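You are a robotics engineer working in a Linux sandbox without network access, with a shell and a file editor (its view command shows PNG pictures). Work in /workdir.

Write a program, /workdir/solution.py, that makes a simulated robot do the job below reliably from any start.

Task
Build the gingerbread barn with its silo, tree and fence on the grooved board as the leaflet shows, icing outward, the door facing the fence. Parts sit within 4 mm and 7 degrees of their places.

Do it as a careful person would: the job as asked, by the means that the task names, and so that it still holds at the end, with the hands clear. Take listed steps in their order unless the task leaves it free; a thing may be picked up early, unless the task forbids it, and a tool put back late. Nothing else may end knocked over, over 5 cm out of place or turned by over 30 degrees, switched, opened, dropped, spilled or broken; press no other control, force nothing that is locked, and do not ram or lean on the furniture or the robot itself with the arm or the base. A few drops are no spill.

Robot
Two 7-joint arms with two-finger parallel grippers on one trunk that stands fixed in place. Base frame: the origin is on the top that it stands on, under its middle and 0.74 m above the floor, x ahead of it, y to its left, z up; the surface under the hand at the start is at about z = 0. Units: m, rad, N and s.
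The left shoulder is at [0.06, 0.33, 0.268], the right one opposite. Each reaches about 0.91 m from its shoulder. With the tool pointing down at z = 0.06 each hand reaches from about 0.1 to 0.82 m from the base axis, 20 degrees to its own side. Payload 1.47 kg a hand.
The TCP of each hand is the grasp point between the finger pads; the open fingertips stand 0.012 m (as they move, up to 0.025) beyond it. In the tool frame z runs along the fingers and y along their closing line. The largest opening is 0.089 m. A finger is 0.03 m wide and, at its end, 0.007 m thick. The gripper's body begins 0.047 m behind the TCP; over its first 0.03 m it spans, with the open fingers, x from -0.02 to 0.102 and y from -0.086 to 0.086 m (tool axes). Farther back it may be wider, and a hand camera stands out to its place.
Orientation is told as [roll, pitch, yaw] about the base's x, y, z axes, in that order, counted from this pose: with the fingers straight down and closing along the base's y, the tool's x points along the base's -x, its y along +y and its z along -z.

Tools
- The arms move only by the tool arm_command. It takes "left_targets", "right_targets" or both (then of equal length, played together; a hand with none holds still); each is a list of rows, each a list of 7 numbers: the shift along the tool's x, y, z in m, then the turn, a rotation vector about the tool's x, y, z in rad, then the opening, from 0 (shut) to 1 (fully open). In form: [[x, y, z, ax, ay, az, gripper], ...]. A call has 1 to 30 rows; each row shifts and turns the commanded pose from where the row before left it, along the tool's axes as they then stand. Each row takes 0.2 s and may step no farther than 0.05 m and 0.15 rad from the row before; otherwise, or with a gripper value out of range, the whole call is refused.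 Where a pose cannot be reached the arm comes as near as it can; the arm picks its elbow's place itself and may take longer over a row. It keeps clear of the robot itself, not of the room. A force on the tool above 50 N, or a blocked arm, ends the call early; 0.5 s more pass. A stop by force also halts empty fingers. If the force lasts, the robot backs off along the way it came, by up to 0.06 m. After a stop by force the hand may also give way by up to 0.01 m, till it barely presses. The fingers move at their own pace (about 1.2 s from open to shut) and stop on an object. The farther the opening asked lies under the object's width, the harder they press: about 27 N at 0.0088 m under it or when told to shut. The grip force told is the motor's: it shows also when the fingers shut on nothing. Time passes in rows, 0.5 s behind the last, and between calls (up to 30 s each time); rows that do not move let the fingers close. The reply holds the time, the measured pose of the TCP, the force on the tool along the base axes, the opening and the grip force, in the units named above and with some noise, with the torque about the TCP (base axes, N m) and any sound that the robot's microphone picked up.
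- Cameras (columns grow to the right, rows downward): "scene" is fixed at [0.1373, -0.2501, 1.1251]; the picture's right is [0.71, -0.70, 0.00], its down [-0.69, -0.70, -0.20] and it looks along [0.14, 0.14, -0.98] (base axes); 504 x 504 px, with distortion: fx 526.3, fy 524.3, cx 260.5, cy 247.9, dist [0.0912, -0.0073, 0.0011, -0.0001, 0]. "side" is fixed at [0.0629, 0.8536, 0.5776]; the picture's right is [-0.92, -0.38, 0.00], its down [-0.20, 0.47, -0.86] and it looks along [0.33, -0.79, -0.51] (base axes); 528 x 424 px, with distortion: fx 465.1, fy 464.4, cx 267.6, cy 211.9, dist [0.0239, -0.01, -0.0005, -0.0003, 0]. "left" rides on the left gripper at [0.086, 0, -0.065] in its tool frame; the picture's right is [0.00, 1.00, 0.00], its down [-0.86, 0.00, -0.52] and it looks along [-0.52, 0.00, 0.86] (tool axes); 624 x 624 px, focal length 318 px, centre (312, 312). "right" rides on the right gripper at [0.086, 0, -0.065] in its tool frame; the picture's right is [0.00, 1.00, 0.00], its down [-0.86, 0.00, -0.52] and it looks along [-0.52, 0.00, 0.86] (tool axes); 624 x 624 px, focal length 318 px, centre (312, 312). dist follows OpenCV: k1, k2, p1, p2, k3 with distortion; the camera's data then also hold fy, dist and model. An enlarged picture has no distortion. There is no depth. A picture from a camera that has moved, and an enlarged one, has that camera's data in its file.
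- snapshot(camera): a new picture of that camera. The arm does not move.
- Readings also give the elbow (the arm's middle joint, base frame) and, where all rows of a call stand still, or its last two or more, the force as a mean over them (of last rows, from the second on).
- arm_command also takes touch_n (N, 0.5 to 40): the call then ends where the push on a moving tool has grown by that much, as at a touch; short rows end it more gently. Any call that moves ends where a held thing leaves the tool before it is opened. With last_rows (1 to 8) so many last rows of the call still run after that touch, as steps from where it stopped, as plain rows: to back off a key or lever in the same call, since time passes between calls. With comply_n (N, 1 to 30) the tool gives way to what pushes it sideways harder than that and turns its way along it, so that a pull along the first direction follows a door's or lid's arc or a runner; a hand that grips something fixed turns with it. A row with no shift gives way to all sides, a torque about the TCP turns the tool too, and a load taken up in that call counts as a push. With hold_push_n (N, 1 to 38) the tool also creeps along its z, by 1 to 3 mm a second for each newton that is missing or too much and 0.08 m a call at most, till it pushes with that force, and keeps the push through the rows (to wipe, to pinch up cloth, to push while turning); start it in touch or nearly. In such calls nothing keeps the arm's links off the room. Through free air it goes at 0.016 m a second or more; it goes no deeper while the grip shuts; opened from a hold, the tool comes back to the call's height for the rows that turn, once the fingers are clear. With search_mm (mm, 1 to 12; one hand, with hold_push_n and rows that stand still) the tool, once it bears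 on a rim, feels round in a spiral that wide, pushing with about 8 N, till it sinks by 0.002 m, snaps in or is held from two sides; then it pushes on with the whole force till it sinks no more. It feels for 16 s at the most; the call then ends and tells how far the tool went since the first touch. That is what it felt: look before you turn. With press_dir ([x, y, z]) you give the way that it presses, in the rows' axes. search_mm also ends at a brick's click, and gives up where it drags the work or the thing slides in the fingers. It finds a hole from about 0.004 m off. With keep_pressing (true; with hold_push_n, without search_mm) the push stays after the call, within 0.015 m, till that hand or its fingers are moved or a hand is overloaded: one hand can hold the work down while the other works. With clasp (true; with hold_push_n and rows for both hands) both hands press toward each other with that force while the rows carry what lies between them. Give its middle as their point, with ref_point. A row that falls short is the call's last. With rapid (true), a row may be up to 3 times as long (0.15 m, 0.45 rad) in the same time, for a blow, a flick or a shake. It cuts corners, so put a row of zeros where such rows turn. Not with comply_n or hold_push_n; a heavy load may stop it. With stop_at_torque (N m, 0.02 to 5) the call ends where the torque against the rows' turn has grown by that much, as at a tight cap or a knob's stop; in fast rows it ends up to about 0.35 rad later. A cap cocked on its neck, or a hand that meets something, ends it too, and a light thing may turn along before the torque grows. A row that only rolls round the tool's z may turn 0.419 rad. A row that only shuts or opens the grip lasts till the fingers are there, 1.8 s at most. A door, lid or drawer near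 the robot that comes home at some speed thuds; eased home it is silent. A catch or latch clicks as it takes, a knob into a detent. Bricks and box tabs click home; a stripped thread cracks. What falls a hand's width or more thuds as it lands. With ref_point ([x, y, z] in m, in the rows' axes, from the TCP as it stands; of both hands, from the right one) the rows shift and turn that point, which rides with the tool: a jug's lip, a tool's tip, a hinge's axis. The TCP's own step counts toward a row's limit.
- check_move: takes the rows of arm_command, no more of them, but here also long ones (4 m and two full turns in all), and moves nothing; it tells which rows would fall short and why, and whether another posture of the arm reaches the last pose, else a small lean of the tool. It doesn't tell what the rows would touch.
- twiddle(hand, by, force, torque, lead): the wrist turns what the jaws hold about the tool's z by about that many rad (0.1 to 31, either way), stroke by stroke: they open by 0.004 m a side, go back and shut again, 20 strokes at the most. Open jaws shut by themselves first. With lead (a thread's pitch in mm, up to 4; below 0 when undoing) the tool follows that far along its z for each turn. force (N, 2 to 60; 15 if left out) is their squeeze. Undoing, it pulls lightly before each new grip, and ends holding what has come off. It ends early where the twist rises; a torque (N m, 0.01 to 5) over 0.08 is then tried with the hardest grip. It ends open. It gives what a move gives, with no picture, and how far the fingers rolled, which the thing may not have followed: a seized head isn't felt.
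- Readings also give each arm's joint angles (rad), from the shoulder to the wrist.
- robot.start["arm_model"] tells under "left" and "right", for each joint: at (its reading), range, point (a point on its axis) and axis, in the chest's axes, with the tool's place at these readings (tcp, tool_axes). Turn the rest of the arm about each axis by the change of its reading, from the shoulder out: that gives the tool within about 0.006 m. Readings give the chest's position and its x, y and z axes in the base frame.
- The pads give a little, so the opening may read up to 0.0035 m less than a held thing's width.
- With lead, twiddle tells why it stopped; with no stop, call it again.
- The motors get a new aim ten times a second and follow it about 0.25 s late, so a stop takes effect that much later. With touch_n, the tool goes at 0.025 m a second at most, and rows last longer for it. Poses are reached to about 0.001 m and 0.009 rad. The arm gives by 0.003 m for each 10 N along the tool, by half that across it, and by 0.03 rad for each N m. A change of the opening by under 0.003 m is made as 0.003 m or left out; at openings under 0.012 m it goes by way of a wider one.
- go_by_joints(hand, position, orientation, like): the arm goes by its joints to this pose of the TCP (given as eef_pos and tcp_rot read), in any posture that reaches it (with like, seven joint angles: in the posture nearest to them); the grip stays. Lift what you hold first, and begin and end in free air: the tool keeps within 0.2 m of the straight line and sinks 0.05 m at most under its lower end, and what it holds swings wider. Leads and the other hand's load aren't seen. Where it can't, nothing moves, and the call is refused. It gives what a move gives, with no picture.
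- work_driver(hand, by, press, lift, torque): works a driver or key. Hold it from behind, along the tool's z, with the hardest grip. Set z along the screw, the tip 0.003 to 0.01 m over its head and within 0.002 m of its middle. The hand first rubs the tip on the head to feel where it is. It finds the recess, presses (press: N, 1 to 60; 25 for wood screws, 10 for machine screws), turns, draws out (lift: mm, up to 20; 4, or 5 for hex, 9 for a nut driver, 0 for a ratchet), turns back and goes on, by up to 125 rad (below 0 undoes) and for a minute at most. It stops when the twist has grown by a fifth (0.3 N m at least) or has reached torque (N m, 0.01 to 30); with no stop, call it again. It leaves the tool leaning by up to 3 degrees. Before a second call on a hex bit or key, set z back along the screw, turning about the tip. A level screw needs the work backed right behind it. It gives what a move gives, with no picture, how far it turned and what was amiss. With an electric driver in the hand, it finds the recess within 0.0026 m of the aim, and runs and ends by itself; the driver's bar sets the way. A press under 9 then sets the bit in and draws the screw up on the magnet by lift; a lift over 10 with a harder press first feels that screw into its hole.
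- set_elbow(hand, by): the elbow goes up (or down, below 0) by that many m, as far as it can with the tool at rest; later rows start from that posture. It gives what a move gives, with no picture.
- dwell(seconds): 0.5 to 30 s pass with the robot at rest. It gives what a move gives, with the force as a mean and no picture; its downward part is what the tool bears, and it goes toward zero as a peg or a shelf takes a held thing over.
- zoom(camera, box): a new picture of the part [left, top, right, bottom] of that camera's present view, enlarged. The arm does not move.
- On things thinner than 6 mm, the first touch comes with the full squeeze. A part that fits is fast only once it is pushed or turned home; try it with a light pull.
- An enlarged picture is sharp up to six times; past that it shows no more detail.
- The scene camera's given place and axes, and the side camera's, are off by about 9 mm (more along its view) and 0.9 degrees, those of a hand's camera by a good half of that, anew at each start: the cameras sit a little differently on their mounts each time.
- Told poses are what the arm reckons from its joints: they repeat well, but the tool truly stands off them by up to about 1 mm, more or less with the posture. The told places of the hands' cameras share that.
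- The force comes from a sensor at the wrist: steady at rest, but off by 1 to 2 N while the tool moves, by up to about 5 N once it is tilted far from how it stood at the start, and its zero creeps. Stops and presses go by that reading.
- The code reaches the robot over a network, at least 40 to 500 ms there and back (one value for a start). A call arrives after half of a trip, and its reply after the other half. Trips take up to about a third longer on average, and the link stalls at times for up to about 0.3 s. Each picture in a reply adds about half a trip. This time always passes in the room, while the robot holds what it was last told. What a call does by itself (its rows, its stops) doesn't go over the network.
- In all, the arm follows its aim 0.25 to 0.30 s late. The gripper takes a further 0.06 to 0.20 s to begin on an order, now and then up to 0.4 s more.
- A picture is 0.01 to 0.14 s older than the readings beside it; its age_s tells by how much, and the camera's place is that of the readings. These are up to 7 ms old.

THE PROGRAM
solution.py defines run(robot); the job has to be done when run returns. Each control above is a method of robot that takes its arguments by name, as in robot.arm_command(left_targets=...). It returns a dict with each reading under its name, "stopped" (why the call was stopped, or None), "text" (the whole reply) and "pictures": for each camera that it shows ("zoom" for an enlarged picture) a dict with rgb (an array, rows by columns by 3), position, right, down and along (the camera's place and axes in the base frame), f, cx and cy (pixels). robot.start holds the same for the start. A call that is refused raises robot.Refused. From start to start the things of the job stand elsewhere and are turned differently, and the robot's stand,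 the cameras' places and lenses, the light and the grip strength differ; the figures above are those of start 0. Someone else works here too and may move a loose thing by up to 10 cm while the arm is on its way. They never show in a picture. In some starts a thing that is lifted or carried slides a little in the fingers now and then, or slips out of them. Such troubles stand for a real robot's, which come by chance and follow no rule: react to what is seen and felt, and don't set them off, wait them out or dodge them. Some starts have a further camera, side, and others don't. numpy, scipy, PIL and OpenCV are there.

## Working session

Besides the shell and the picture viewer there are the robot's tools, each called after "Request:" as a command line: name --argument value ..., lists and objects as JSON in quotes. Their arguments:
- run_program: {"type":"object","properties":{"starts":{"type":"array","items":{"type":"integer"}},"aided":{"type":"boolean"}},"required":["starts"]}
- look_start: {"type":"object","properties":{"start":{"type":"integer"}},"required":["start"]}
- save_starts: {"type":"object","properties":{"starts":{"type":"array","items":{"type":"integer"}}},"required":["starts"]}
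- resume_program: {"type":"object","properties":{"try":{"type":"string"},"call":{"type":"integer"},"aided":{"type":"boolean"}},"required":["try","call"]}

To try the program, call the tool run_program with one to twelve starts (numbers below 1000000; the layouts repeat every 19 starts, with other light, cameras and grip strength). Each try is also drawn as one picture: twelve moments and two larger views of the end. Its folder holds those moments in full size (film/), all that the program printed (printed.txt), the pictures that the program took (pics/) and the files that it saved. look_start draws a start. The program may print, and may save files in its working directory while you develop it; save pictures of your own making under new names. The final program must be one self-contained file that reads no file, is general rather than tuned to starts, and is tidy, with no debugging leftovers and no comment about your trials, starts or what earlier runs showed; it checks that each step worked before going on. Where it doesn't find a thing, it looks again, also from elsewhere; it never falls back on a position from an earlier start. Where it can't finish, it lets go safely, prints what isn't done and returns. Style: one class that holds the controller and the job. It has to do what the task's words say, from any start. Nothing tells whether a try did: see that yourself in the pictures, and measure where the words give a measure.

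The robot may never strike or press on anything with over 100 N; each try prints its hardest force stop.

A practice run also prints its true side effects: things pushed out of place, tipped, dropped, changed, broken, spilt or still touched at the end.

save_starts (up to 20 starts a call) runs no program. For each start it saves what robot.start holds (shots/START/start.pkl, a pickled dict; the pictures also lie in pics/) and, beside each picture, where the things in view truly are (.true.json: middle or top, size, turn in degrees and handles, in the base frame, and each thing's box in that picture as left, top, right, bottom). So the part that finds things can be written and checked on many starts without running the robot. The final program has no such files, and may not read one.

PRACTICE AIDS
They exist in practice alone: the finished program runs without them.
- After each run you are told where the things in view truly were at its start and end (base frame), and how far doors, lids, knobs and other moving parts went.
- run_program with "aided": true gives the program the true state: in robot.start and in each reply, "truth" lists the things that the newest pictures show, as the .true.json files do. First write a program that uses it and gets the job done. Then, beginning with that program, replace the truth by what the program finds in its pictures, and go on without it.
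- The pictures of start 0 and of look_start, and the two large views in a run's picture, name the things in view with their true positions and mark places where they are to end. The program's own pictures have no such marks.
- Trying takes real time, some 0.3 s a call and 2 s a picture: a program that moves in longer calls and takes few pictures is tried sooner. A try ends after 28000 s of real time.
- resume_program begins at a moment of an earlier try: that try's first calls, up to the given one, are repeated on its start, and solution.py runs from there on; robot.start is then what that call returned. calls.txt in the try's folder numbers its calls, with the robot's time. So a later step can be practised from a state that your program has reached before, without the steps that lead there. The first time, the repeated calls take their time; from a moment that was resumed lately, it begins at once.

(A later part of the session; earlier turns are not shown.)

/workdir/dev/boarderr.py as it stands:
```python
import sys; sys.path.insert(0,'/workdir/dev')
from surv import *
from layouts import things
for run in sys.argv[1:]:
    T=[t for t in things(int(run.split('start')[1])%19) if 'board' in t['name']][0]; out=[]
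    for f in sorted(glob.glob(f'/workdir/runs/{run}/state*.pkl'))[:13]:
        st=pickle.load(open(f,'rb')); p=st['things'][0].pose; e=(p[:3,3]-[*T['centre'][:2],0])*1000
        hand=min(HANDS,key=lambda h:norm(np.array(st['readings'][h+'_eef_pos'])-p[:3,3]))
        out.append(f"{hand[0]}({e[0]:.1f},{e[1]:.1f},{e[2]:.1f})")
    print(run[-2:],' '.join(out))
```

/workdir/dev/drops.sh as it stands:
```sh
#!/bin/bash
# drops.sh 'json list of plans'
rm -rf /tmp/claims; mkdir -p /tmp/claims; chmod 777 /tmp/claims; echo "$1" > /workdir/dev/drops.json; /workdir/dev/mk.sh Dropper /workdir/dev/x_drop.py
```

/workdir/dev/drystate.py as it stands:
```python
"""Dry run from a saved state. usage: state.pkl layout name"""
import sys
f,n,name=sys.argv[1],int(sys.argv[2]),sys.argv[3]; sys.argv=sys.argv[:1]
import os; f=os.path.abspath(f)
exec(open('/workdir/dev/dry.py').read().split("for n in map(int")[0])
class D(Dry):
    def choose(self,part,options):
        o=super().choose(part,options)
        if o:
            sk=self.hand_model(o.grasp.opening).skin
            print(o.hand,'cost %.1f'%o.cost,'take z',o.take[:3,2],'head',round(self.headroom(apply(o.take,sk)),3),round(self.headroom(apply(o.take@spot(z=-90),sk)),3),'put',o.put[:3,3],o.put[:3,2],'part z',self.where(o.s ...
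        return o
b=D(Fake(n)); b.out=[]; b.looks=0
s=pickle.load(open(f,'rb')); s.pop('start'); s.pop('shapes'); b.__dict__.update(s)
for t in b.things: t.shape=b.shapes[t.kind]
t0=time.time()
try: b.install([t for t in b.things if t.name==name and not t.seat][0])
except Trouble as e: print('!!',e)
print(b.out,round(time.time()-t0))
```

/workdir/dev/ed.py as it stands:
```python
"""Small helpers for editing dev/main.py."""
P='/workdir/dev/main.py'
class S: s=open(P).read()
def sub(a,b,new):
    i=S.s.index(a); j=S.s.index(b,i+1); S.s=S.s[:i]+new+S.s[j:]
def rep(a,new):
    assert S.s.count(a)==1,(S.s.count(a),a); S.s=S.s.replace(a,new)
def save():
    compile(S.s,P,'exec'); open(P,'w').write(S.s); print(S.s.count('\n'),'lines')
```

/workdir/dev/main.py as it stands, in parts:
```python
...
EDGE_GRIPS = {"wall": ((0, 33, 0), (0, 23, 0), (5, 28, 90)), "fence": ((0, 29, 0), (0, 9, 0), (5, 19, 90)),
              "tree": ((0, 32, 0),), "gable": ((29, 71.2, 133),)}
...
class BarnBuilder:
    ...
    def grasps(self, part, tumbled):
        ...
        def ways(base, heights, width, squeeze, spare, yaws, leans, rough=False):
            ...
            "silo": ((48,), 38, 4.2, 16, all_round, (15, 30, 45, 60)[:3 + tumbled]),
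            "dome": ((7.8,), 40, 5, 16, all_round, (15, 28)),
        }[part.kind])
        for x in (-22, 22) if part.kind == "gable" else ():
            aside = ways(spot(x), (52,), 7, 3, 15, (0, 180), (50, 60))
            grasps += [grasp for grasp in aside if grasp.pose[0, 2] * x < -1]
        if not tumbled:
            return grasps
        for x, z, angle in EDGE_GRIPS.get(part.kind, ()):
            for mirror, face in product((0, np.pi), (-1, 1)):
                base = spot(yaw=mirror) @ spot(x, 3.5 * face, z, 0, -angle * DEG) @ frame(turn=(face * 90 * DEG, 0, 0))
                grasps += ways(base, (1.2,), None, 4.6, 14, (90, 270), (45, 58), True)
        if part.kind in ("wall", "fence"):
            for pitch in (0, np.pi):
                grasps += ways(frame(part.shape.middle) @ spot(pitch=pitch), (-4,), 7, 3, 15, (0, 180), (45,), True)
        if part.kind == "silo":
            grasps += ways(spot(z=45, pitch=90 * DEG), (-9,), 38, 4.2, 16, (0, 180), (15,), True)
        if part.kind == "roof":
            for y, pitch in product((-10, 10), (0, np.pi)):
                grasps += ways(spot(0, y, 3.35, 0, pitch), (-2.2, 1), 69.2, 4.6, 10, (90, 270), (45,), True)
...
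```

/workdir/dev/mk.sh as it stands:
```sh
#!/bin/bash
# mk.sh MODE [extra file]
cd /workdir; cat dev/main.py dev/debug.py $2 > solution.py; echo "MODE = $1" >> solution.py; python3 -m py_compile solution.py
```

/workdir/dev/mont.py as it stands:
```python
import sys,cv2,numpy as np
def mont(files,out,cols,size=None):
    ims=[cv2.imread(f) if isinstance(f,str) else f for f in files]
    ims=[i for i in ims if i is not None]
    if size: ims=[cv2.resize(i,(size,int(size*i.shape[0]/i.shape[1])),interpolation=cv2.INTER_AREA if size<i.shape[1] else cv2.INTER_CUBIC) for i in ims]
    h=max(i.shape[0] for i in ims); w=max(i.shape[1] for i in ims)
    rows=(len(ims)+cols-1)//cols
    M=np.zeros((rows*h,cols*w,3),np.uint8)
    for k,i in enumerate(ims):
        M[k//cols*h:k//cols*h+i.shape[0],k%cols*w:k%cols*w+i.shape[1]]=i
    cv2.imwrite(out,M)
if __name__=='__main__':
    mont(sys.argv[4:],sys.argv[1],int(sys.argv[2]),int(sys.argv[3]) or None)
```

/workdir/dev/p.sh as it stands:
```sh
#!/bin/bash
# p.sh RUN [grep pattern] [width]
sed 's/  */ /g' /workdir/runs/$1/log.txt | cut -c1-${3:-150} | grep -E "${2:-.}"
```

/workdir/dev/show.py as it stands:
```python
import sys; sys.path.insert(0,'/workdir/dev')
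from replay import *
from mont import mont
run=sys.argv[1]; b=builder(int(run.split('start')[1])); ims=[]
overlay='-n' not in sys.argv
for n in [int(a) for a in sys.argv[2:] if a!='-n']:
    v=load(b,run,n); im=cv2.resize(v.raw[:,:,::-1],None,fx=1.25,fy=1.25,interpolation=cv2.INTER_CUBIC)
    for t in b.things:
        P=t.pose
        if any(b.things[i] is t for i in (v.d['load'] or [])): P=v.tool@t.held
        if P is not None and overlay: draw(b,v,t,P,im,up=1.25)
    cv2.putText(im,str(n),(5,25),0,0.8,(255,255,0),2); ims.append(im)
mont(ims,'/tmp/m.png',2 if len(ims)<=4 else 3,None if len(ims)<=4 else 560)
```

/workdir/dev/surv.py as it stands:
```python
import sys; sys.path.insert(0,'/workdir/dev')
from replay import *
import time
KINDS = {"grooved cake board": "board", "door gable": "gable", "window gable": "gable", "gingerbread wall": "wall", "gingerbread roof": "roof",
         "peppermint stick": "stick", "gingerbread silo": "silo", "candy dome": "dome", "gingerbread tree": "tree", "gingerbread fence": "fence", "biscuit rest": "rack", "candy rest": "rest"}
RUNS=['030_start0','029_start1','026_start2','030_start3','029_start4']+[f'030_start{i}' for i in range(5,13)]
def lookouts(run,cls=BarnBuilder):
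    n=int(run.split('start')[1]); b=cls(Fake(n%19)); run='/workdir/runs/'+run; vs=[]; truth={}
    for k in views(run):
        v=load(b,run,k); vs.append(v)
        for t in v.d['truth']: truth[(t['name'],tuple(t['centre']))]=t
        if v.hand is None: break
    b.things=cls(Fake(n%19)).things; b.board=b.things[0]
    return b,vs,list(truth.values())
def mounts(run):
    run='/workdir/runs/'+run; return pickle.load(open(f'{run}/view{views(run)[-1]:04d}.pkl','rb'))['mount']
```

```bash
cd /workdir; dev/p.sh 042_start4 "calib|refine|in hand|near seat|lowered|gripped|tracked|lies" 150 | head -24; python3 dev/boarderr.py 042_start4 040_start3{0,1,2,4,6,7,8,9} 040_start42; cat dev/layouts.py | head -30; for r in runs/040_start*; do echo -n "${r: -2}: "; grep "lowered" $r/log.txt | awk '{k=$4; if ($5=="gable") k=$4} {c[k]++} END {for (k in c) printf "%s %d ", k, c[k]}'; echo; done
```

```text
[67 t=111.5] calibrated left 6 0.8509 [-4.42 0.67 0.01 0.01 0.03 -3.46 0.18 -2.71 1.43 0.31 -6.97 1.74]
[97 t=159.4] calibrated right 6 0.8716 [-0.07 0.14 0.01 0.01 0.05 1.86 -7.02 -4.21 1.76 -0.41 -7.89 -5.94]
[128 t=241.9] refine fence 1 [ 0.09 -0.08 -0.15] [-0.03 -0.04 1.33]
[132 t=248.0] gripped fence 65.7 6.2
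[186 t=348.4] tracked fence 3 [0.93, 0.93, 0.93, 0.93, 0.93, 0.93, 0.93, 0.93, 0.93] [302.03 440.21 29.78]
[186 t=348.4] lies fence [301.41 441.72 25.01] [ -0.2 -2.03 1000. ]
[193 t=360.5] refine fence 1 [-0.23 0.84 -0.22] [-0.06 0.12 -3.4 ]
[197 t=366.6] gripped fence 65.7 5.2
[201 t=372.3] near seat 0.5295 [-0.03 0.28 -0. ] [-0.03 0.28 -0. ]
[202 t=372.3] in hand fence 0.866 [-0.66 0. -0.67] [ 3.95 -3.29 -3.81]
[202 t=372.3] near seat 0.8053 [0.01 0.68 0. ] [-0.02 0.96 0. ]
[204 t=375.4] in hand fence 0.866 [-0.67 0.02 -0.68] [ 4.13 -3.52 -3.41]
[204 t=375.4] near seat 0.6759 [ 0.46 -0.03 0. ] [0.44 0.94 0.01]
[206 t=377.5] in hand fence 0.8763 [-0.68 0.02 -0.68] [ 4.15 -3.73 -3.18]
[206 t=377.5] near seat 0.7135 [-0.4 0.16 0. ] [0.04 1.1 0.01]
[207 t=381.7] lowered fence 0 True 9.188 [0. 0. 0.] [0.31 0.11 9.19]
[209 t=383.0] in hand fence 0.8763 [-0.73 0.02 -0.66] [ 4.39 -4.96 -3.46]
[209 t=383.0] near seat 0.6934 [0.04 0.24 0. ] [0.08 1.34 0.02]
[211 t=385.0] in hand fence 0.866 [-0.73 0.01 -0.66] [ 4.36 -4.94 -3.16]
[211 t=385.0] near seat 0.699 [-0.01 -0.14 0. ] [0.07 1.19 0.02]
[212 t=388.9] lowered fence 1 True 10.16 [-0.06 -1.1 -0. ] [-0.78 -0.55 10.16]
[214 t=390.2] in hand fence 0.866 [-0.94 0.03 -0.63] [ 3.62 -9.44 -2.06]
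[214 t=390.2] near seat 0.7253 [-0.06 -0.06 0. ] [0. 1.13 0.03]
[216 t=392.2] in hand fence 0.866 [-0.93 0.04 -0.64] [ 3.56 -9.31 -1.92]
t4 l(-0.4,-0.3,0.0) l(-0.4,-0.3,0.0) l(-0.4,-0.3,0.0)
30 l(0.2,-1.0,-0.1) l(0.3,0.1,-0.1) l(0.5,0.1,-0.1) l(-0.2,-0.1,-0.1) r(0.5,-0.8,0.2) l(0.1,0.3,0.2) r(0.4,-1.0,0.0) l(-0.4,0.3,0.0) r(-0.1,-0.5,0.0) r(0.1,-0.7,0.0) r(0.6,-0.3,0.0)
31 l(-0.0,0.3,0.0) l(-0.3,-0.8,0.0) l(-0.4,-0.5,-0.0) r(-0.3,-0.1,-0.0) l(-0.1,-0.4,0.0) r(0.0,-0.3,0.0) l(-0.2,-0.7,-0.2) l(-0.3,-0.7,-0.2) r(-0.4,0.1,-0.2) l(-0.2,0.5,-0.2) l(0.2,-1.3,-0.2)
32 l(-0.5,-0.1,0.0) l(-0.7,0.1,0.0) l(-0.5,0.1,-0.0) l(-0.1,-0.4,0.0) l(-0.2,-0.3,0.2) l(-0.7,-0.1,0.2) l(-0.2,-0.6,0.1) l(-0.2,-0.6,0.1) r(-0.3,0.2,0.1) r(-0.4,-0.0,0.1) l(-0.8,-0.4,0.1)
34 l(0.6,0.6,0.0) l(-0.3,0.8,-0.0) l(-0.1,0.3,-0.0) l(0.1,0.7,-0.0) l(-0.1,0.9,-0.2) l(-0.3,0.1,-0.2) l(-0.3,0.1,-0.2) r(0.0,0.9,0.0) l(-0.0,0.8,0.2) l(0.1,0.7,0.2) r(1.1,0.9,0.2) l(-0.0,0.9,0.2) r(0.7,0.1,0.2)
36 l(1.0,0.3,-0.0) r(0.1,0.2,-0.0) l(0.2,-0.0,-0.0) r(0.6,0.1,-0.0) r(0.6,0.3,0.1) l(0.5,-0.2,0.1) r(1.0,0.5,-0.0) l(0.3,-0.0,-0.0) r(1.1,0.0,-0.0) r(0.6,0.2,-0.0) l(0.3,0.3,-0.0)
37 l(0.4,0.0,0.0) l(-0.8,0.1,0.0) l(-0.7,0.5,0.0) r(-0.2,-0.1,0.0) l(0.2,1.1,0.7) l(0.7,0.4,0.7) l(0.0,1.1,0.3) l(-0.6,0.9,0.3) r(0.4,0.1,0.3) l(-1.0,0.7,0.3) l(0.3,-0.1,0.3)
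38 l(0.2,-0.3,0.0) r(0.3,-0.4,0.0) l(0.2,-0.5,0.0) l(-0.7,-1.0,0.0) l(-0.0,-0.7,-0.1) r(0.2,-0.7,-0.1) l(0.0,-0.6,-0.3) l(-0.1,-0.9,-0.3) r(0.2,-1.0,-0.3) r(0.2,-1.0,-0.3) r(0.2,-0.6,-0.2) r(0.5,-0.2,-0.2) l(-0.3,-0.3,-0.2)
39 l(-0.3,0.2,0.0) r(-0.1,-0.2,0.0) l(0.4,-0.1,0.0) l(0.6,0.5,0.0) r(-0.1,-0.1,-0.1) l(0.1,-0.3,-0.1) r(-0.1,-0.1,-0.1) r(-0.1,0.1,-0.1) r(-0.3,-0.0,-0.1) l(1.0,0.0,-0.1) r(0.3,-0.7,-0.1) r(0.4,-0.8,-0.1) l(-0.2,0.3,-0.1)
42 l(-0.6,1.0,-0.0) r(-0.4,0.6,-0.0) l(0.3,1.1,-0.0) l(0.2,0.4,-0.0) l(0.2,0.3,-0.1) r(-0.0,0.6,-0.1) l(0.3,0.4,-0.3) l(0.6,0.5,-0.3) l(0.2,0.3,-0.3) l(0.6,0.4,-0.3) l(-0.3,0.6,-0.3)
import json,glob,pickle,sys
def things(s):
    out={}
    for cam in ['scene','right','left','side']:
        try: d=json.load(open(f'/workdir/shots/{s}/pics/000_{cam}.true.json'))
        except: continue
        for t in d['things']:
            out[(t['name'],tuple(t['centre']))]=t
    return list(out.values())
if __name__=='__main__':
  for s in range(19):
    d=pickle.load(open(f'/workdir/shots/{s}/start.pkl','rb'))
    print('==',s,list(d['pictures']),d['left_eef_pos'],d['right_eef_pos'],d['chest position'], d['pictures']['scene']['position'], d['pictures']['left']['f'],d['pictures']['right']['f'])
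    for t in sorted(things(s),key=lambda t:t['name']):
        print('   ',t['name'].replace('gingerbread ','g'),t['centre'],t['size'],t['yaw'],t['tilt'] or '', {k:v for k,v in t.items() if k not in('name','centre','size','yaw','tilt','box','foot_top_z')} or '')
30: window 6 fence 2 silo 2 tree 1 wall 2 dome 1 roof 2 stick 1 door 1 
31: window 4 fence 1 silo 1 tree 3 wall 2 dome 1 roof 2 stick 1 door 1 
32: window 3 fence 1 silo 1 tree 1 wall 4 dome 1 roof 2 stick 1 door 1 
33: 
34: window 3 fence 4 silo 13 tree 1 wall 2 dome 1 roof 2 stick 1 door 5 
35: 
36: window 3 fence 3 silo 1 tree 1 wall 2 dome 1 roof 2 stick 1 door 1 
37: window 6 fence 2 silo 1 tree 1 wall 2 dome 1 roof 2 stick 1 door 9 
38: window 1 fence 2 silo 6 tree 1 wall 2 dome 1 roof 2 stick 1 door 2 
39: window 1 fence 1 silo 1 tree 1 wall 2 dome 1 roof 3 stick 1 door 1 
40: 
42: window 1 fence 1 silo 2 tree 1 wall 2 dome 1 roof 2 stick 1 door 2 grep: runs/040_start40/log.txt: No such file or directory
```

```bash
cd /workdir; dev/drops.sh '[[["wall","flat"]],[["window gable","flat"]],[["silo",4]],[["door gable","back"]],[["silo",7]],[["roof",8]]]'; echo "SETBACKS = 4" >> solution.py
```

```text
(no output)
```

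Request:
run_program --starts '[3,16,5,9,13,18]'

```text
start 3: the program ran to its end; ended at 1004 s after 512 calls; force stops 0; side effects: none; picture: runs/043_start3/film.png
truly, at the start (base frame, m): grooved cake board middle [0.303, 0.131, 0.01], turned 171.0 degrees; door gable middle [0.295, 0.33, 0.055], turned -106.0 degrees; window gable middle [0.354, -0.079, 0.055], turned -89.0 degrees; gingerbread wall middle [0.245, 0.345, 0.034], turned -106.0 degrees; gingerbread roof middle [0.18, 0.495, 0.012], turned -68.0 degrees; gingerbread wall middle [0.302, -0.08, 0.034], turned -89.0 degrees; gingerbread roof middle [0.097, -0.185, 0.012], turned -128.0 degrees; peppermint stick middle [0.475, 0.401, 0.02], turned 170.0 degrees; gingerbread silo middle [0.103, 0.028, 0.043], turned -136.0 degrees; candy dome middle [0.439, -0.029, 0.015], turned 162.0 degrees; gingerbread tree middle [0.25, -0.081, 0.044], turned -89.0 degrees; gingerbread fence middle [0.195, 0.359, 0.025], turned -106.0 degrees; biscuit rest middle [0.302, -0.08, 0.009], turned -89.0 degrees; gingerbread leaflet middle [0.589, 0.08, 0.133], turned -92.0 degrees; biscuit rest middle [0.245, 0.345, 0.009], turned -106.0 degrees; candy rest middle [0.475, 0.401, 0.01], turned -100.0 degrees
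truly, at the end (base frame, m): grooved cake board middle [0.303, 0.131, 0.01], turned 171.0 degrees; door gable middle [0.344, 0.149, 0.057], turned 171.0 degrees; window gable middle [0.33, 0.055, 0.057], turned -9.0 degrees; gingerbread wall middle [0.377, 0.095, 0.036], turned 82.0 degrees; gingerbread roof middle [0.18, 0.495, 0.012], turned -68.0 degrees; gingerbread wall middle [0.295, 0.108, 0.036], turned -99.0 degrees; gingerbread roof middle [0.097, -0.185, 0.012], turned -128.0 degrees; peppermint stick middle [0.475, 0.401, 0.02], turned 170.0 degrees; gingerbread silo middle [0.103, 0.028, 0.043], turned -136.0 degrees; candy dome middle [0.439, -0.029, 0.015], turned 162.0 degrees; gingerbread tree middle [0.25, -0.081, 0.044], turned -89.0 degrees; gingerbread fence middle [0.195, 0.359, 0.025], turned -106.0 degrees
drops [['wall', 'flat']]
Setback: the left hand did not arrive (the held thing left the tool).
The barn is built.
seated 4 hops 12 slides [('wall', '-5'), ('wall', '17')]

start 16: the program ran to its end; ended at 434 s after 239 calls; force stops 0; side effects: none; picture: runs/043_start16/film.png
truly, at the start (base frame, m): grooved cake board middle [0.253, 0.035, 0.01], turned 163.0 degrees; door gable middle [0.427, 0.249, 0.055], turned -83.0 degrees; window gable middle [0.357, -0.171, 0.055], turned -90.0 degrees; gingerbread wall middle [0.375, 0.243, 0.034], turned -83.0 degrees; gingerbread roof middle [0.255, 0.418, 0.012], turned 25.0 degrees; gingerbread wall middle [0.305, -0.171, 0.034], turned -90.0 degrees; gingerbread roof middle [0.292, -0.439, 0.012], turned 174.0 degrees; peppermint stick middle [0.377, 0.447, 0.02], turned -178.0 degrees; gingerbread silo middle [0.267, -0.266, 0.043], turned -97.0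 degrees; candy dome middle [0.444, -0.136, 0.015], turned 47.0 degrees; gingerbread tree middle [0.253, -0.171, 0.044], turned -90.0 degrees; gingerbread fence middle [0.324, 0.237, 0.025], turned -83.0 degrees; biscuit rest middle [0.305, -0.171, 0.009], turned -90.0 degrees; gingerbread leaflet middle [0.62, 0.127, 0.133], turned -85.0 degrees; biscuit rest middle [0.375, 0.243, 0.009], turned -83.0 degrees; mixing bowl middle [0.585, -0.45, 0.058], turned -90.0 degrees
truly, at the end (base frame, m): grooved cake board middle [0.253, 0.035, 0.01], turned 163.0 degrees; door gable middle [0.427, 0.249, 0.055], turned -83.0 degrees; window gable middle [0.364, -0.171, 0.055], turned -90.0 degrees; gingerbread wall middle [0.375, 0.243, 0.034], turned -83.0 degrees; gingerbread roof middle [0.255, 0.418, 0.012], turned 25.0 degrees; gingerbread wall middle [0.301, -0.171, 0.034], turned -90.0 degrees; gingerbread roof middle [0.292, -0.439, 0.012], turned 174.0 degrees; peppermint stick middle [0.377, 0.447, 0.02], turned -178.0 degrees; gingerbread silo middle [0.169, 0.013, 0.051], turned -126.0 degrees; candy dome middle [0.444, -0.136, 0.015], turned 47.0 degrees; gingerbread tree middle [0.253, -0.171, 0.044], turned -90.0 degrees; gingerbread fence middle [0.324, 0.237, 0.025], turned -83.0 degrees
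drops [['silo', 7]]
Setback: the right hand did not arrive (the held thing left the tool).
The barn is built.
seated 1 hops 1 slides []

start 5: the program ran to its end; ended at 798 s after 412 calls; force stops 0; side effects: none; picture: runs/043_start5/film.png
truly, at the start (base frame, m): grooved cake board middle [0.338, 0.101, 0.01], turned -97.0 degrees; door gable middle [0.477, 0.331, 0.055], turned -88.0 degrees; window gable middle [0.352, -0.115, 0.055], turned -90.0 degrees; gingerbread wall middle [0.425, 0.329, 0.034], turned -88.0 degrees; gingerbread roof middle [0.257, 0.437, 0.012], turned 54.0 degrees; gingerbread wall middle [0.3, -0.115, 0.034], turned -90.0 degrees; gingerbread roof middle [0.45, -0.157, 0.012], turned -151.0 degrees; peppermint stick middle [0.376, 0.483, 0.02], turned 179.0 degrees; gingerbread silo middle [0.286, -0.335, 0.043], turned 111.0 degrees; candy dome middle [0.179, -0.029, 0.015], turned 73.0 degrees; gingerbread tree middle [0.248, -0.115, 0.044], turned -90.0 degrees; gingerbread fence middle [0.373, 0.328, 0.025], turned -88.0 degrees; biscuit rest middle [0.425, 0.329, 0.009], turned -88.0 degrees; biscuit rest middle [0.3, -0.115, 0.009], turned -90.0 degrees; candy rest middle [0.376, 0.483, 0.01], turned -91.0 degrees; gingerbread leaflet middle [0.639, 0.054, 0.133], turned -89.0 degrees
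truly, at the end (base frame, m): grooved cake board middle [0.338, 0.101, 0.01], turned -97.0 degrees; door gable middle [0.477, 0.331, 0.055], turned -88.0 degrees; window gable middle [0.354, -0.126, 0.021], turned 110.0 degrees; gingerbread wall middle [0.425, 0.329, 0.034], turned -88.0 degrees; gingerbread roof middle [0.257, 0.437, 0.012], turned 54.0 degrees; gingerbread wall middle [0.3, -0.115, 0.034], turned -90.0 degrees; gingerbread roof middle [0.45, -0.157, 0.012], turned -151.0 degrees; peppermint stick middle [0.376, 0.483, 0.02], turned 179.0 degrees; gingerbread silo middle [0.286, -0.335, 0.043], turned 111.0 degrees; candy dome middle [0.179, -0.029, 0.015], turned 73.0 degrees; gingerbread tree middle [0.248, -0.115, 0.044], turned -90.0 degrees; gingerbread fence middle [0.373, 0.328, 0.025], turned -88.0 degrees
drops [['window gable', 'flat']]
Setback: the left hand did not arrive (the held thing left the tool).
Setback: the window gable is not where it was.
Setback: no hand can take the window gable to its place.
Setback: no hand can take the window gable to its place.
Not done: window gable.
seated 0 hops 10 slides [('window', '-4')]

start 9: the program ran to its end; ended at 426 s after 232 calls; force stops 0; side effects: none; picture: runs/043_start9/film.png
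truly, at the start (base frame, m): grooved cake board middle [0.283, 0.128, 0.01], turned 10.0 degrees; door gable middle [0.271, 0.371, 0.055], turned -66.0 degrees; window gable middle [0.275, -0.067, 0.055], turned -86.0 degrees; gingerbread wall middle [0.223, 0.349, 0.034], turned -66.0 degrees; gingerbread roof middle [0.276, 0.597, 0.012], turned -73.0 degrees; gingerbread wall middle [0.223, -0.07, 0.034], turned -86.0 degrees; gingerbread roof middle [0.271, -0.294, 0.012], turned 117.0 degrees; peppermint stick middle [0.381, 0.439, 0.02], turned 157.0 degrees; gingerbread silo middle [0.5, -0.088, 0.043], turned 123.0 degrees; candy dome middle [0.506, -0.182, 0.015], turned 79.0 degrees; gingerbread tree middle [0.171, -0.074, 0.044], turned -86.0 degrees; gingerbread fence middle [0.176, 0.328, 0.025], turned -66.0 degrees; gingerbread leaflet middle [0.567, 0.247, 0.133], turned -94.0 degrees; biscuit rest middle [0.223, -0.07, 0.009], turned -86.0 degrees; biscuit rest middle [0.223, 0.349, 0.009], turned -66.0 degrees; mixing bowl middle [0.585, -0.35, 0.058], turned -90.0 degrees
truly, at the end (base frame, m): grooved cake board middle [0.283, 0.128, 0.01], turned 10.0 degrees; door gable middle [0.271, 0.371, 0.055], turned -66.0 degrees; window gable middle [0.275, -0.067, 0.055], turned -86.0 degrees; gingerbread wall middle [0.223, 0.349, 0.034], turned -66.0 degrees; gingerbread roof middle [0.276, 0.597, 0.012], turned -73.0 degrees; gingerbread wall middle [0.223, -0.07, 0.034], turned -86.0 degrees; gingerbread roof middle [0.271, -0.294, 0.012], turned 117.0 degrees; peppermint stick middle [0.381, 0.439, 0.02], turned 157.0 degrees; gingerbread silo middle [0.348, 0.185, 0.051], turned 145.0 degrees; candy dome middle [0.506, -0.182, 0.015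], turned 79.0 degrees; gingerbread tree middle [0.171, -0.074, 0.044], turned -86.0 degrees; gingerbread fence middle [0.176, 0.328, 0.025], turned -66.0 degrees
drops [['silo', 4]]
Setback: the right hand did not arrive (the held thing left the tool).
The barn is built.
seated 1 hops 1 slides []

start 13: the program ran to its end; ended at 920 s after 473 calls; force stops 0; side effects: none; picture: runs/043_start13/film.png
truly, at the start (base frame, m): grooved cake board middle [0.359, 0.217, 0.01], turned -172.0 degrees; door gable middle [0.3, 0.403, 0.055], turned -89.0 degrees; window gable middle [0.233, 0.01, 0.055], turned -69.0 degrees; gingerbread wall middle [0.248, 0.403, 0.034], turned -89.0 degrees; gingerbread roof middle [0.249, 0.562, 0.012], turned 54.0 degrees; gingerbread wall middle [0.185, -0.009, 0.034], turned -69.0 degrees; gingerbread roof middle [0.381, -0.123, 0.012], turned -161.0 degrees; peppermint stick middle [0.492, 0.471, 0.02], turned -175.0 degrees; gingerbread silo middle [0.372, -0.229, 0.043], turned 100.0 degrees; candy dome middle [0.376, -0.004, 0.015], turned -27.0 degrees; gingerbread tree middle [0.137, -0.028, 0.044], turned -69.0 degrees; gingerbread fence middle [0.196, 0.402, 0.025], turned -89.0 degrees; candy rest middle [0.492, 0.471, 0.01], turned -85.0 degrees; biscuit rest middle [0.248, 0.403, 0.009], turned -89.0 degrees; gingerbread leaflet middle [0.629, 0.19, 0.133], turned -88.0 degrees; enamel dough pan middle [0.585, 0.7, 0.038], turned -90.0 degrees
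truly, at the end (base frame, m): grooved cake board middle [0.359, 0.217, 0.01], turned -172.0 degrees; door gable middle [0.226, -0.163, 0.004], turned 2.0 degrees; window gable middle [0.233, 0.01, 0.055], turned -69.0 degrees; gingerbread wall middle [0.247, 0.403, 0.034], turned -89.0 degrees; gingerbread roof middle [0.249, 0.562, 0.012], turned 54.0 degrees; gingerbread wall middle [0.185, -0.009, 0.034], turned -69.0 degrees; gingerbread roof middle [0.381, -0.123, 0.012], turned -161.0 degrees; peppermint stick middle [0.492, 0.471, 0.02], turned -175.0 degrees; gingerbread silo middle [0.372, -0.229, 0.043], turned 100.0 degrees; candy dome middle [0.376, -0.004, 0.015], turned -27.0 degrees; gingerbread tree middle [0.137, -0.028, 0.044], turned -69.0 degrees; gingerbread fence middle [0.195, 0.402, 0.025], turned -89.0 degrees
drops [['door gable', 'back']]
Setback: the left hand did not arrive (the held thing left the tool).
Setback: the left hand did not arrive (stopped in row 4 (left hand): the held thing left the tool; the commanded pose is now the measured one).
Setback: the left hand did not arrive (stopped in row 4 (left hand): the held thing left the tool; the commanded pose is now the measured one).
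Setback: the left hand did not arrive (stopped in row 4 (left hand): the held thing left the tool; the commanded pose is now the measured one).
Not done: door gable.
seated 0 hops 1 slides [('door', '5')]

start 18: the program ran to its end; ended at 733 s after 402 calls; force stops 0; side effects: none; picture: runs/043_start18/film.png
truly, at the start (base frame, m): grooved cake board middle [0.308, 0.144, 0.01], turned -84.0 degrees; door gable middle [0.423, 0.386, 0.055], turned -80.0 degrees; window gable middle [0.421, -0.084, 0.055], turned -104.0 degrees; gingerbread wall middle [0.372, 0.376, 0.034], turned -80.0 degrees; gingerbread roof middle [0.055, 0.221, 0.012], turned -89.0 degrees; gingerbread wall middle [0.37, -0.071, 0.034], turned -104.0 degrees; gingerbread roof middle [0.345, -0.272, 0.012], turned 179.0 degrees; peppermint stick middle [0.336, 0.523, 0.02], turned 162.0 degrees; gingerbread silo middle [0.239, -0.021, 0.043], turned -130.0 degrees; candy dome middle [0.158, -0.132, 0.015], turned -168.0 degrees; gingerbread tree middle [0.32, -0.059, 0.044], turned -104.0 degrees; gingerbread fence middle [0.321, 0.367, 0.025], turned -80.0 degrees; gingerbread leaflet middle [0.576, 0.124, 0.133], turned -88.0 degrees; biscuit rest middle [0.37, -0.071, 0.009], turned -104.0 degrees; biscuit rest middle [0.372, 0.376, 0.009], turned -80.0 degrees; mixing bowl middle [0.585, -0.35, 0.058], turned -90.0 degrees
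truly, at the end (base frame, m): grooved cake board middle [0.308, 0.144, 0.01], turned -84.0 degrees; door gable middle [0.281, 0.18, 0.057], turned -84.0 degrees; window gable middle [0.376, 0.189, 0.057], turned 96.0 degrees; gingerbread wall middle [0.325, 0.225, 0.036], turned -175.0 degrees; gingerbread roof middle [0.332, 0.149, 0.092], turned -85.0 degrees; gingerbread wall middle [0.333, 0.143, 0.036], turned 5.0 degrees; gingerbread roof middle [0.325, 0.22, 0.092], turned -85.0 degrees; peppermint stick middle [0.336, 0.523, 0.02], turned 162.0 degrees; gingerbread silo middle [0.239, -0.021, 0.043], turned -130.0 degrees; candy dome middle [0.158, -0.132, 0.015], turned -168.0 degrees; gingerbread tree middle [0.32, -0.059, 0.044], turned -104.0 degrees; gingerbread fence middle [0.321, 0.367, 0.025], turned -80.0 degrees
drops [['roof', 8]]
Setback: the left hand did not arrive (the held thing left the tool).
The barn is built.
seated 6 hops 8 slides []
```

```bash
cd /workdir; for r in 5 13; do echo "== $r"; dev/p.sh 043_start$r "tracked|lies|plan|TROUBLE|SLID|gripped|lowered|in hand|GRIP|refine (w|d)" 130 | tail -n +4 | cut -c1-110 | awk '!/in hand/ || !s++ {print} /plan/ {s=0}' | head -42; done
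```

```text
== 5
[146 t=276.4] gripped window gable 6.4 6.1
[158 t=298.2] TROUBLE the left hand did not arrive (the held thing left the tool)
[209 t=393.8] tracked gable 3 [0.96, 0.96, 0.95, 0.96, 0.95, 0.96, 0.36, 0.36, 0.37] [113.78 550.72 1.56]
[209 t=393.8] lies window gable [115.01 551.11 3.72] [ 0.33 1000. -1.89]
[213 t=403.2] plan window gable left 0 18.18 0
[216 t=407.9] refine window gable 1 [0.56 0.28 0.14] [0.11 0.69 0.17]
[220 t=414.0] gripped window gable 77.2 6.3
[224 t=421.3] in hand window gable 0.9505 [-3.15 -0.56 19.61] [ -53.96 -277.42 -8.03]
[229 t=430.3] lowered window gable 0 True 8.306 [0. 0. 0.] [ 0.23 8.31 -0.2 ]
[236 t=443.8] plan window gable left 0 11.02 0
[239 t=448.5] refine window gable 0.9741 [-0.57 -0.91 0.12] [-0.12 0.02 6.75]
[243 t=454.5] gripped window gable 76.5 6.6
[249 t=467.3] in hand window gable 0.3396 [-2.99 1.17 1.69] [ -7.88 -55.22 -39.01]
[251 t=470.4] SLID window gable -4
[253 t=479.2] lowered window gable 0 False -10.06 [-0. -0. 0.] [ -0.96 0.2 -10.06]
[257 t=488.7] lowered window gable 1 False -8.334 [-1. -0. 0.] [-1.3 0.44 -8.33]
[261 t=498.5] lowered window gable 2 False -9.633 [ 1. 0. -0.] [-0.5 -1.66 -9.63]
[265 t=508.3] lowered window gable 3 False -9.834 [-2. -0. 0.] [-0.6 1.84 -9.83]
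[269 t=517.8] lowered window gable 4 False -8.829 [ 2. 0. -0.] [-1.24 -1.9 -8.83]
[273 t=527.6] lowered window gable 5 False -9.705 [-3. -0. 0.] [-0.96 2.82 -9.7 ]
[277 t=537.4] lowered window gable 6 False -9.175 [ 3. 0. -0.] [-1.08 -3.56 -9.18]
[287 t=554.5] lowered window gable 0 False -8.744 [-0. -0. 0.] [-0.35 0.43 -8.74]
[291 t=564.4] lowered window gable 1 True -9.486 [-1. -0. 0.] [-1.37 0.89 -9.49]
[315 t=613.9] plan window gable left 0 0.08962 0
[322 t=624.7] refine window gable 0.03887 [ 6.59 -1.38 -0.01] [ 0.03 -0.1 -154.14]
[322 t=624.7] TROUBLE the window gable is not where it was
[371 t=721.3] tracked gable 3 [0.97, 0.82, 0.87, 0.53, 0.37, 0.36, 0.23, 0.24] [ 353.08 -126.18 17.69]
[371 t=721.3] lies window gable [ 353.94 -125.78 21.18] [ 1.32 -1000. 1.28]
[371 t=721.3] TROUBLE no hand can take the window gable to its place
[412 t=797.9] TROUBLE no hand can take the window gable to its place
== 13
[144 t=273.0] gripped door gable 6.3 19.4
[148 t=278.6] gripped door gable 6.3 19
[154 t=290.1] TROUBLE the left hand did not arrive (the held thing left the tool)
[203 t=387.8] tracked gable 3 [0.38, 0.38] [386.15 499.23 2.88]
[252 t=484.6] tracked gable 3 [0.36, 0.36] [387.12 500.22 2.19]
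[303 t=585.9] tracked gable 3 [0.84, 0.84, 0.84, 0.84] [386.92 498.73 3.86]
[303 t=585.9] lies door gable [385.9 499.64 4.08] [ 3.27 -999.98 4.84]
[307 t=598.6] plan door gable left 0 19.34 0
[310 t=603.3] refine door gable 0.9791 [ 0.42 0.55 -0.17] [-0.03 1.11 -0.11]
[314 t=609.8] gripped door gable 77.2 7
[319 t=623.1] SLID door gable 5
[319 t=623.1] in hand door gable 0.7135 [-0.14 -0.22 9.32] [ 57.8 -204.6 7.21]
[324 t=632.7] lowered door gable 0 True 0.4505 [0. 0. 0.] [ 0.31 -0.45 -0.34]
[331 t=645.5] plan door gable left 0 12.66 0
[334 t=650.3] refine door gable 0.9021 [-1. 0.16 0.53] [0.19 0.36 4.18]
[338 t=657.2] gripped door gable 75.9 4.8
[341] GRIP CHANGED (4.2, 75.6) (0.1, 73.3)
[341 t=660.5] TROUBLE the left hand did not arrive (stopped in row 4 (left hand): the held thing left the tool
[391 t=758.9] tracked gable 3 [0.84, 0.84, 0.84, 0.84] [ 234.29 -192.78 1.87]
[391 t=758.9] lies door gable [ 234.9 -192.4 4.1] [ 0.98 -1000. -2.15]
[395 t=769.3] plan door gable left 0 12.18 0
[398 t=774.0] refine door gable 0.9275 [-0.19 -0.07 -0.14] [-0.16 -0.03 -0.08]
[402 t=780.9] gripped door gable 76.6 5.1
[405] GRIP CHANGED (5.5, 76.6) (0.0, 73.6)
[405 t=784.2] TROUBLE the left hand did not arrive (stopped in row 4 (left hand): the held thing left the tool
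[455 t=884.0] tracked gable 3 [0.92, 0.92, 0.92, 0.92, 0.92] [ 217.54 -175.32 8.31]
[455 t=884.0] lies door gable [ 216.75 -174.99 3.93] [ 0.74 -999.99 -3.57]
[459 t=894.0] plan door gable left 0 12.75 0
[462 t=898.8] refine door gable 0.9275 [ 0.12 0.55 -0.05] [ 0.13 0.03 -0.01]
[466 t=905.9] gripped door gable 76.6 5.6
[469] GRIP CHANGED (5.3, 76.6) (0.2, 73.6)
[469 t=909.3] TROUBLE the left hand did not arrive (stopped in row 4 (left hand): the held thing left the tool
```

```bash
cd /workdir; python3 - <<'E'
import sys; sys.path.insert(0,'dev')
from ed import *
rep("""        for x, z, angle in EDGE_GRIPS.get(part.kind, ()):
""","""        squeeze, leans = (9, (30,)) if part.kind == "gable" else (4.6, (45, 58))
        for x, z, angle in EDGE_GRIPS.get(part.kind, ()):
""")
rep("grasps += ways(base, (1.2,), None, 4.6, 14, (90, 270), (45, 58), True)","grasps += ways(base, (1.2,), None, squeeze, 14, (90, 270), leans, True)")
save()
E
ls runs/043_start13/state*; python3 dev/drystate.py runs/043_start13/state0455_door_gable.pkl 13 "door gable"; python3 dev/drystate.py runs/043_start5/state0209_window_gable.pkl 5 "window gable"; python3 dev/drylie.py gable 8 | cut -c1-150
cat > /tmp/x.py <<'E'
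RESUME="/workdir/runs/043_start13/state0455_door_gable.pkl"
SETBACKS=1
class R(Resumed):
    def pending(self): return [t for t in super().pending() if t.name=="door gable"]
E
dev/mk.sh R /tmp/x.py
```

```text
1559 lines
runs/043_start13/state0124_door_gable.pkl
runs/043_start13/state0154_survey.pkl
runs/043_start13/state0303_door_gable.pkl
runs/043_start13/state0341_survey.pkl
runs/043_start13/state0391_door_gable.pkl
runs/043_start13/state0405_survey.pkl
runs/043_start13/state0455_door_gable.pkl
left cost 12.3 take z [ 0.37 -0.34 -0.86] head 1.0 1.0 put [0.32 0.41 0.09] [-0.86 -0.22 -0.45] part z [-0.01  0.95  0.31]
left cost 3.7 take z [ 0.01 -0.78 -0.62] head 1.0 1.0 put [0.39 0.25 0.09] [-0.33 -0.05 -0.94] part z [-0.01  0.    1.  ]
['door:l/12.3', 'door:l/3.7'] 2
left cost 19.9 take z [ 0. -0. -1.] head 1.0 1.0 put [0.15 0.07 0.02] [ 0. -0. -1.] part z [ 1. -0.  0.]
left cost 12.5 take z [-0.34  0.37 -0.87] head 1.0 1.0 put [ 0.33 -0.1   0.09] [ 0.87 -0.21 -0.46] part z [-0.    0.95  0.32]
gable 0 16 [0.2  0.26] l/14.2 r/2.6 (2s)
gable 1 8 [ 0.42 -0.24] r/14.1 r/5.0 (2s)Traceback (most recent call last):
  File "/workdir/dev/drystate.py", line 17, in <module>
    try: b.install([t for t in b.things if t.name==name and not t.seat][0])
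         ~~~~~~~~~^^^^^^^^^^^^^^^^^^^^^^^^^^^^^^^^^^^^^^^^^^^^^^^^^^^^^^^^^
  File "<string>", line 1398, in install
  File "<string>", line 852, in read_icing
AttributeError: 'int' object has no attribute 'pose'
Traceback (most recent call last):
  File "/workdir/dev/drylie.py", line 23, in <module>
    b.install(part)
    ~~~~~~~~~^^^^^^
  File "<string>", line 1403, in install
  File "<string>", line 1147, in plan
  File "<string>", line 1128, in choose
  File "<string>", line 423, in fly
  File "<string>", line 413, in climb
  File "<string>", line 308, in send
AttributeError: 'Fake' object has no attribute 'arm_command'
```

Request:
resume_program --try "043_start13" --call 455

```text
start 13: the program ran to its end; ended at 1069 s after 95 calls; force stops 0; side effects: none; picture: runs/044_start13/film.png
truly, at the start (base frame, m): grooved cake board middle [0.359, 0.217, 0.01], turned -172.0 degrees; door gable middle [0.3, 0.403, 0.055], turned -89.0 degrees; window gable middle [0.233, 0.01, 0.055], turned -69.0 degrees; gingerbread wall middle [0.248, 0.403, 0.034], turned -89.0 degrees; gingerbread roof middle [0.249, 0.562, 0.012], turned 54.0 degrees; gingerbread wall middle [0.185, -0.009, 0.034], turned -69.0 degrees; gingerbread roof middle [0.381, -0.123, 0.012], turned -161.0 degrees; peppermint stick middle [0.492, 0.471, 0.02], turned -175.0 degrees; gingerbread silo middle [0.372, -0.229, 0.043], turned 100.0 degrees; candy dome middle [0.376, -0.004, 0.015], turned -27.0 degrees; gingerbread tree middle [0.137, -0.028, 0.044], turned -69.0 degrees; gingerbread fence middle [0.196, 0.402, 0.025], turned -89.0 degrees; candy rest middle [0.492, 0.471, 0.01], turned -85.0 degrees; biscuit rest middle [0.248, 0.403, 0.009],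 turned -89.0 degrees; gingerbread leaflet middle [0.629, 0.19, 0.133], turned -88.0 degrees; enamel dough pan middle [0.585, 0.7, 0.038], turned -90.0 degrees
truly, at the end (base frame, m): grooved cake board middle [0.359, 0.217, 0.01], turned -172.0 degrees; door gable middle [0.393, 0.246, 0.057], turned -171.0 degrees; window gable middle [0.233, 0.01, 0.055], turned -69.0 degrees; gingerbread wall middle [0.247, 0.403, 0.034], turned -89.0 degrees; gingerbread roof middle [0.249, 0.562, 0.012], turned 54.0 degrees; gingerbread wall middle [0.185, -0.009, 0.034], turned -69.0 degrees; gingerbread roof middle [0.381, -0.123, 0.012], turned -161.0 degrees; peppermint stick middle [0.492, 0.471, 0.02], turned -175.0 degrees; gingerbread silo middle [0.372, -0.229, 0.043], turned 100.0 degrees; candy dome middle [0.376, -0.004, 0.015], turned -27.0 degrees; gingerbread tree middle [0.137, -0.028, 0.044], turned -69.0 degrees; gingerbread fence middle [0.195, 0.402, 0.025], turned -89.0 degrees
The barn is built.
seated 1 hops 8 slides []
```

```bash
cd /workdir; cat > dev/q.sh <<'E'
#!/bin/bash
# q.sh RUN : short story of the handling
/workdir/dev/p.sh $1 "tracked|lies|plan|TROUBLE|SLID|gripped|lowered|in hand|GRIP|refine (w|d|f|t|s)|inspect|Error|DROP" 130 | cut -c1-${2:-110} | awk '/in hand/ {if (s++) next} /plan/ {s=0} {print}'
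E
chmod +x dev/q.sh; dev/q.sh 044_start13
```

```text
[4 t=892.6] plan door gable left 0 12.3 0
[7 t=897.4] refine door gable 0.9788 [ 0.16 -0.35 -0.23] [-0.23 0.26 0.33]
[11 t=904.4] gripped door gable 75.2 12.4
[16 t=912.3] in hand door gable 0.9926 [0.4 0.1 1.48] [ 1.47 -5.68 -5.19]
[19 t=922.2] lowered door gable 0 True 0.2407 [-0. -0. -0.] [-0.06 0.59 0.56]
[26 t=934.2] plan door gable left 0 3.714 0
[33 t=944.6] refine door gable 0.9805 [ 0.74 0.26 -0.05] [ 0.34 -2.73 -2.41]
[37 t=952.2] gripped door gable 6.3 18.6
[41 t=957.7] gripped door gable 6.3 19.4
[45 t=963.5] gripped door gable 6.3 19.4
[51 t=976.6] in hand door gable 0.9024 [ 0. 1.08 -0. ] [-5.51 -0. -1.7 ]
[56 t=987.4] lowered door gable 0 True 9.182 [0. 0. 0.] [0.09 0.15 9.18]
[59 t=993.1] lowered door gable 1 True 9.675 [1.09 0.16 0.01] [-1.99 -0.1 9.68]
[62 t=999.4] lowered door gable 2 True 8.589 [-1.09 -0.17 -0.01] [0.36 0.17 8.59]
[65 t=1005.5] lowered door gable 3 True 8.984 [ 0.69 -0.86 0. ] [-0.79 0.9 8.98]
[68 t=1011.6] lowered door gable 4 True 8.889 [0.4 1.03 0. ] [-1.06 -1.13 8.89]
[71 t=1017.2] lowered door gable 5 True 9.388 [-0.4 -1.03 -0. ] [-0.01 1.58 9.39]
[74 t=1025.5] lowered door gable 6 True -1.307 [-0.69 0.86 -0. ] [ 0.14 -0.71 -1.31]
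[78 t=1029.9] inspect door gable 0.9917 [-0.22 -0.33 0.01] [-1. -0.23 3.94]
[91 t=1059.1] inspect door gable 0.7419 [ 0.24 -0.51 -0.33] [-2.23 0.76 -1.17]
```

```bash
cd /workdir; ls runs/043_start5/state*; sed -i 's/^t0=time.time()/for t in b.things: t.read=True\nt0=time.time()/' dev/drystate.py; python3 dev/drystate.py runs/043_start5/state0371_window_gable.pkl 5 "window gable"; python3 dev/show.py runs/043_start5 364 367 370
```

```text
runs/043_start5/state0123_window_gable.pkl
runs/043_start5/state0158_survey.pkl
runs/043_start5/state0209_window_gable.pkl
runs/043_start5/state0322_survey.pkl
runs/043_start5/state0371_survey.pkl
runs/043_start5/state0371_window_gable.pkl
runs/043_start5/state0412_window_gable.pkl
!! no hand can take the window gable to its place
[] 2Traceback (most recent call last):
  File "/workdir/dev/show.py", line 7, in <module>
    v=load(b,run,n); im=cv2.resize(v.raw[:,:,::-1],None,fx=1.25,fy=1.25,interpolation=cv2.INTER_CUBIC)
  File "/workdir/dev/replay.py", line 17, in load
    d=pickle.load(open(f'{run}/view{n:04d}.pkl','rb'))
                  ~~~~^^^^^^^^^^^^^^^^^^^^^^^^^^^^^^^
FileNotFoundError: [Errno 2] No such file or directory: 'runs/043_start5/view0370.pkl'
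```

```bash
cd /workdir; ls runs/043_start5/view03[67]*; python3 dev/show.py runs/043_start5 $(ls runs/043_start5/view03[67]* | tail -2 | sed 's/.*view0*//; s/.pkl//')
```

```text
runs/043_start5/view0364.pkl
runs/043_start5/view0367.pkl
runs/043_start5/view0371.pkl
```

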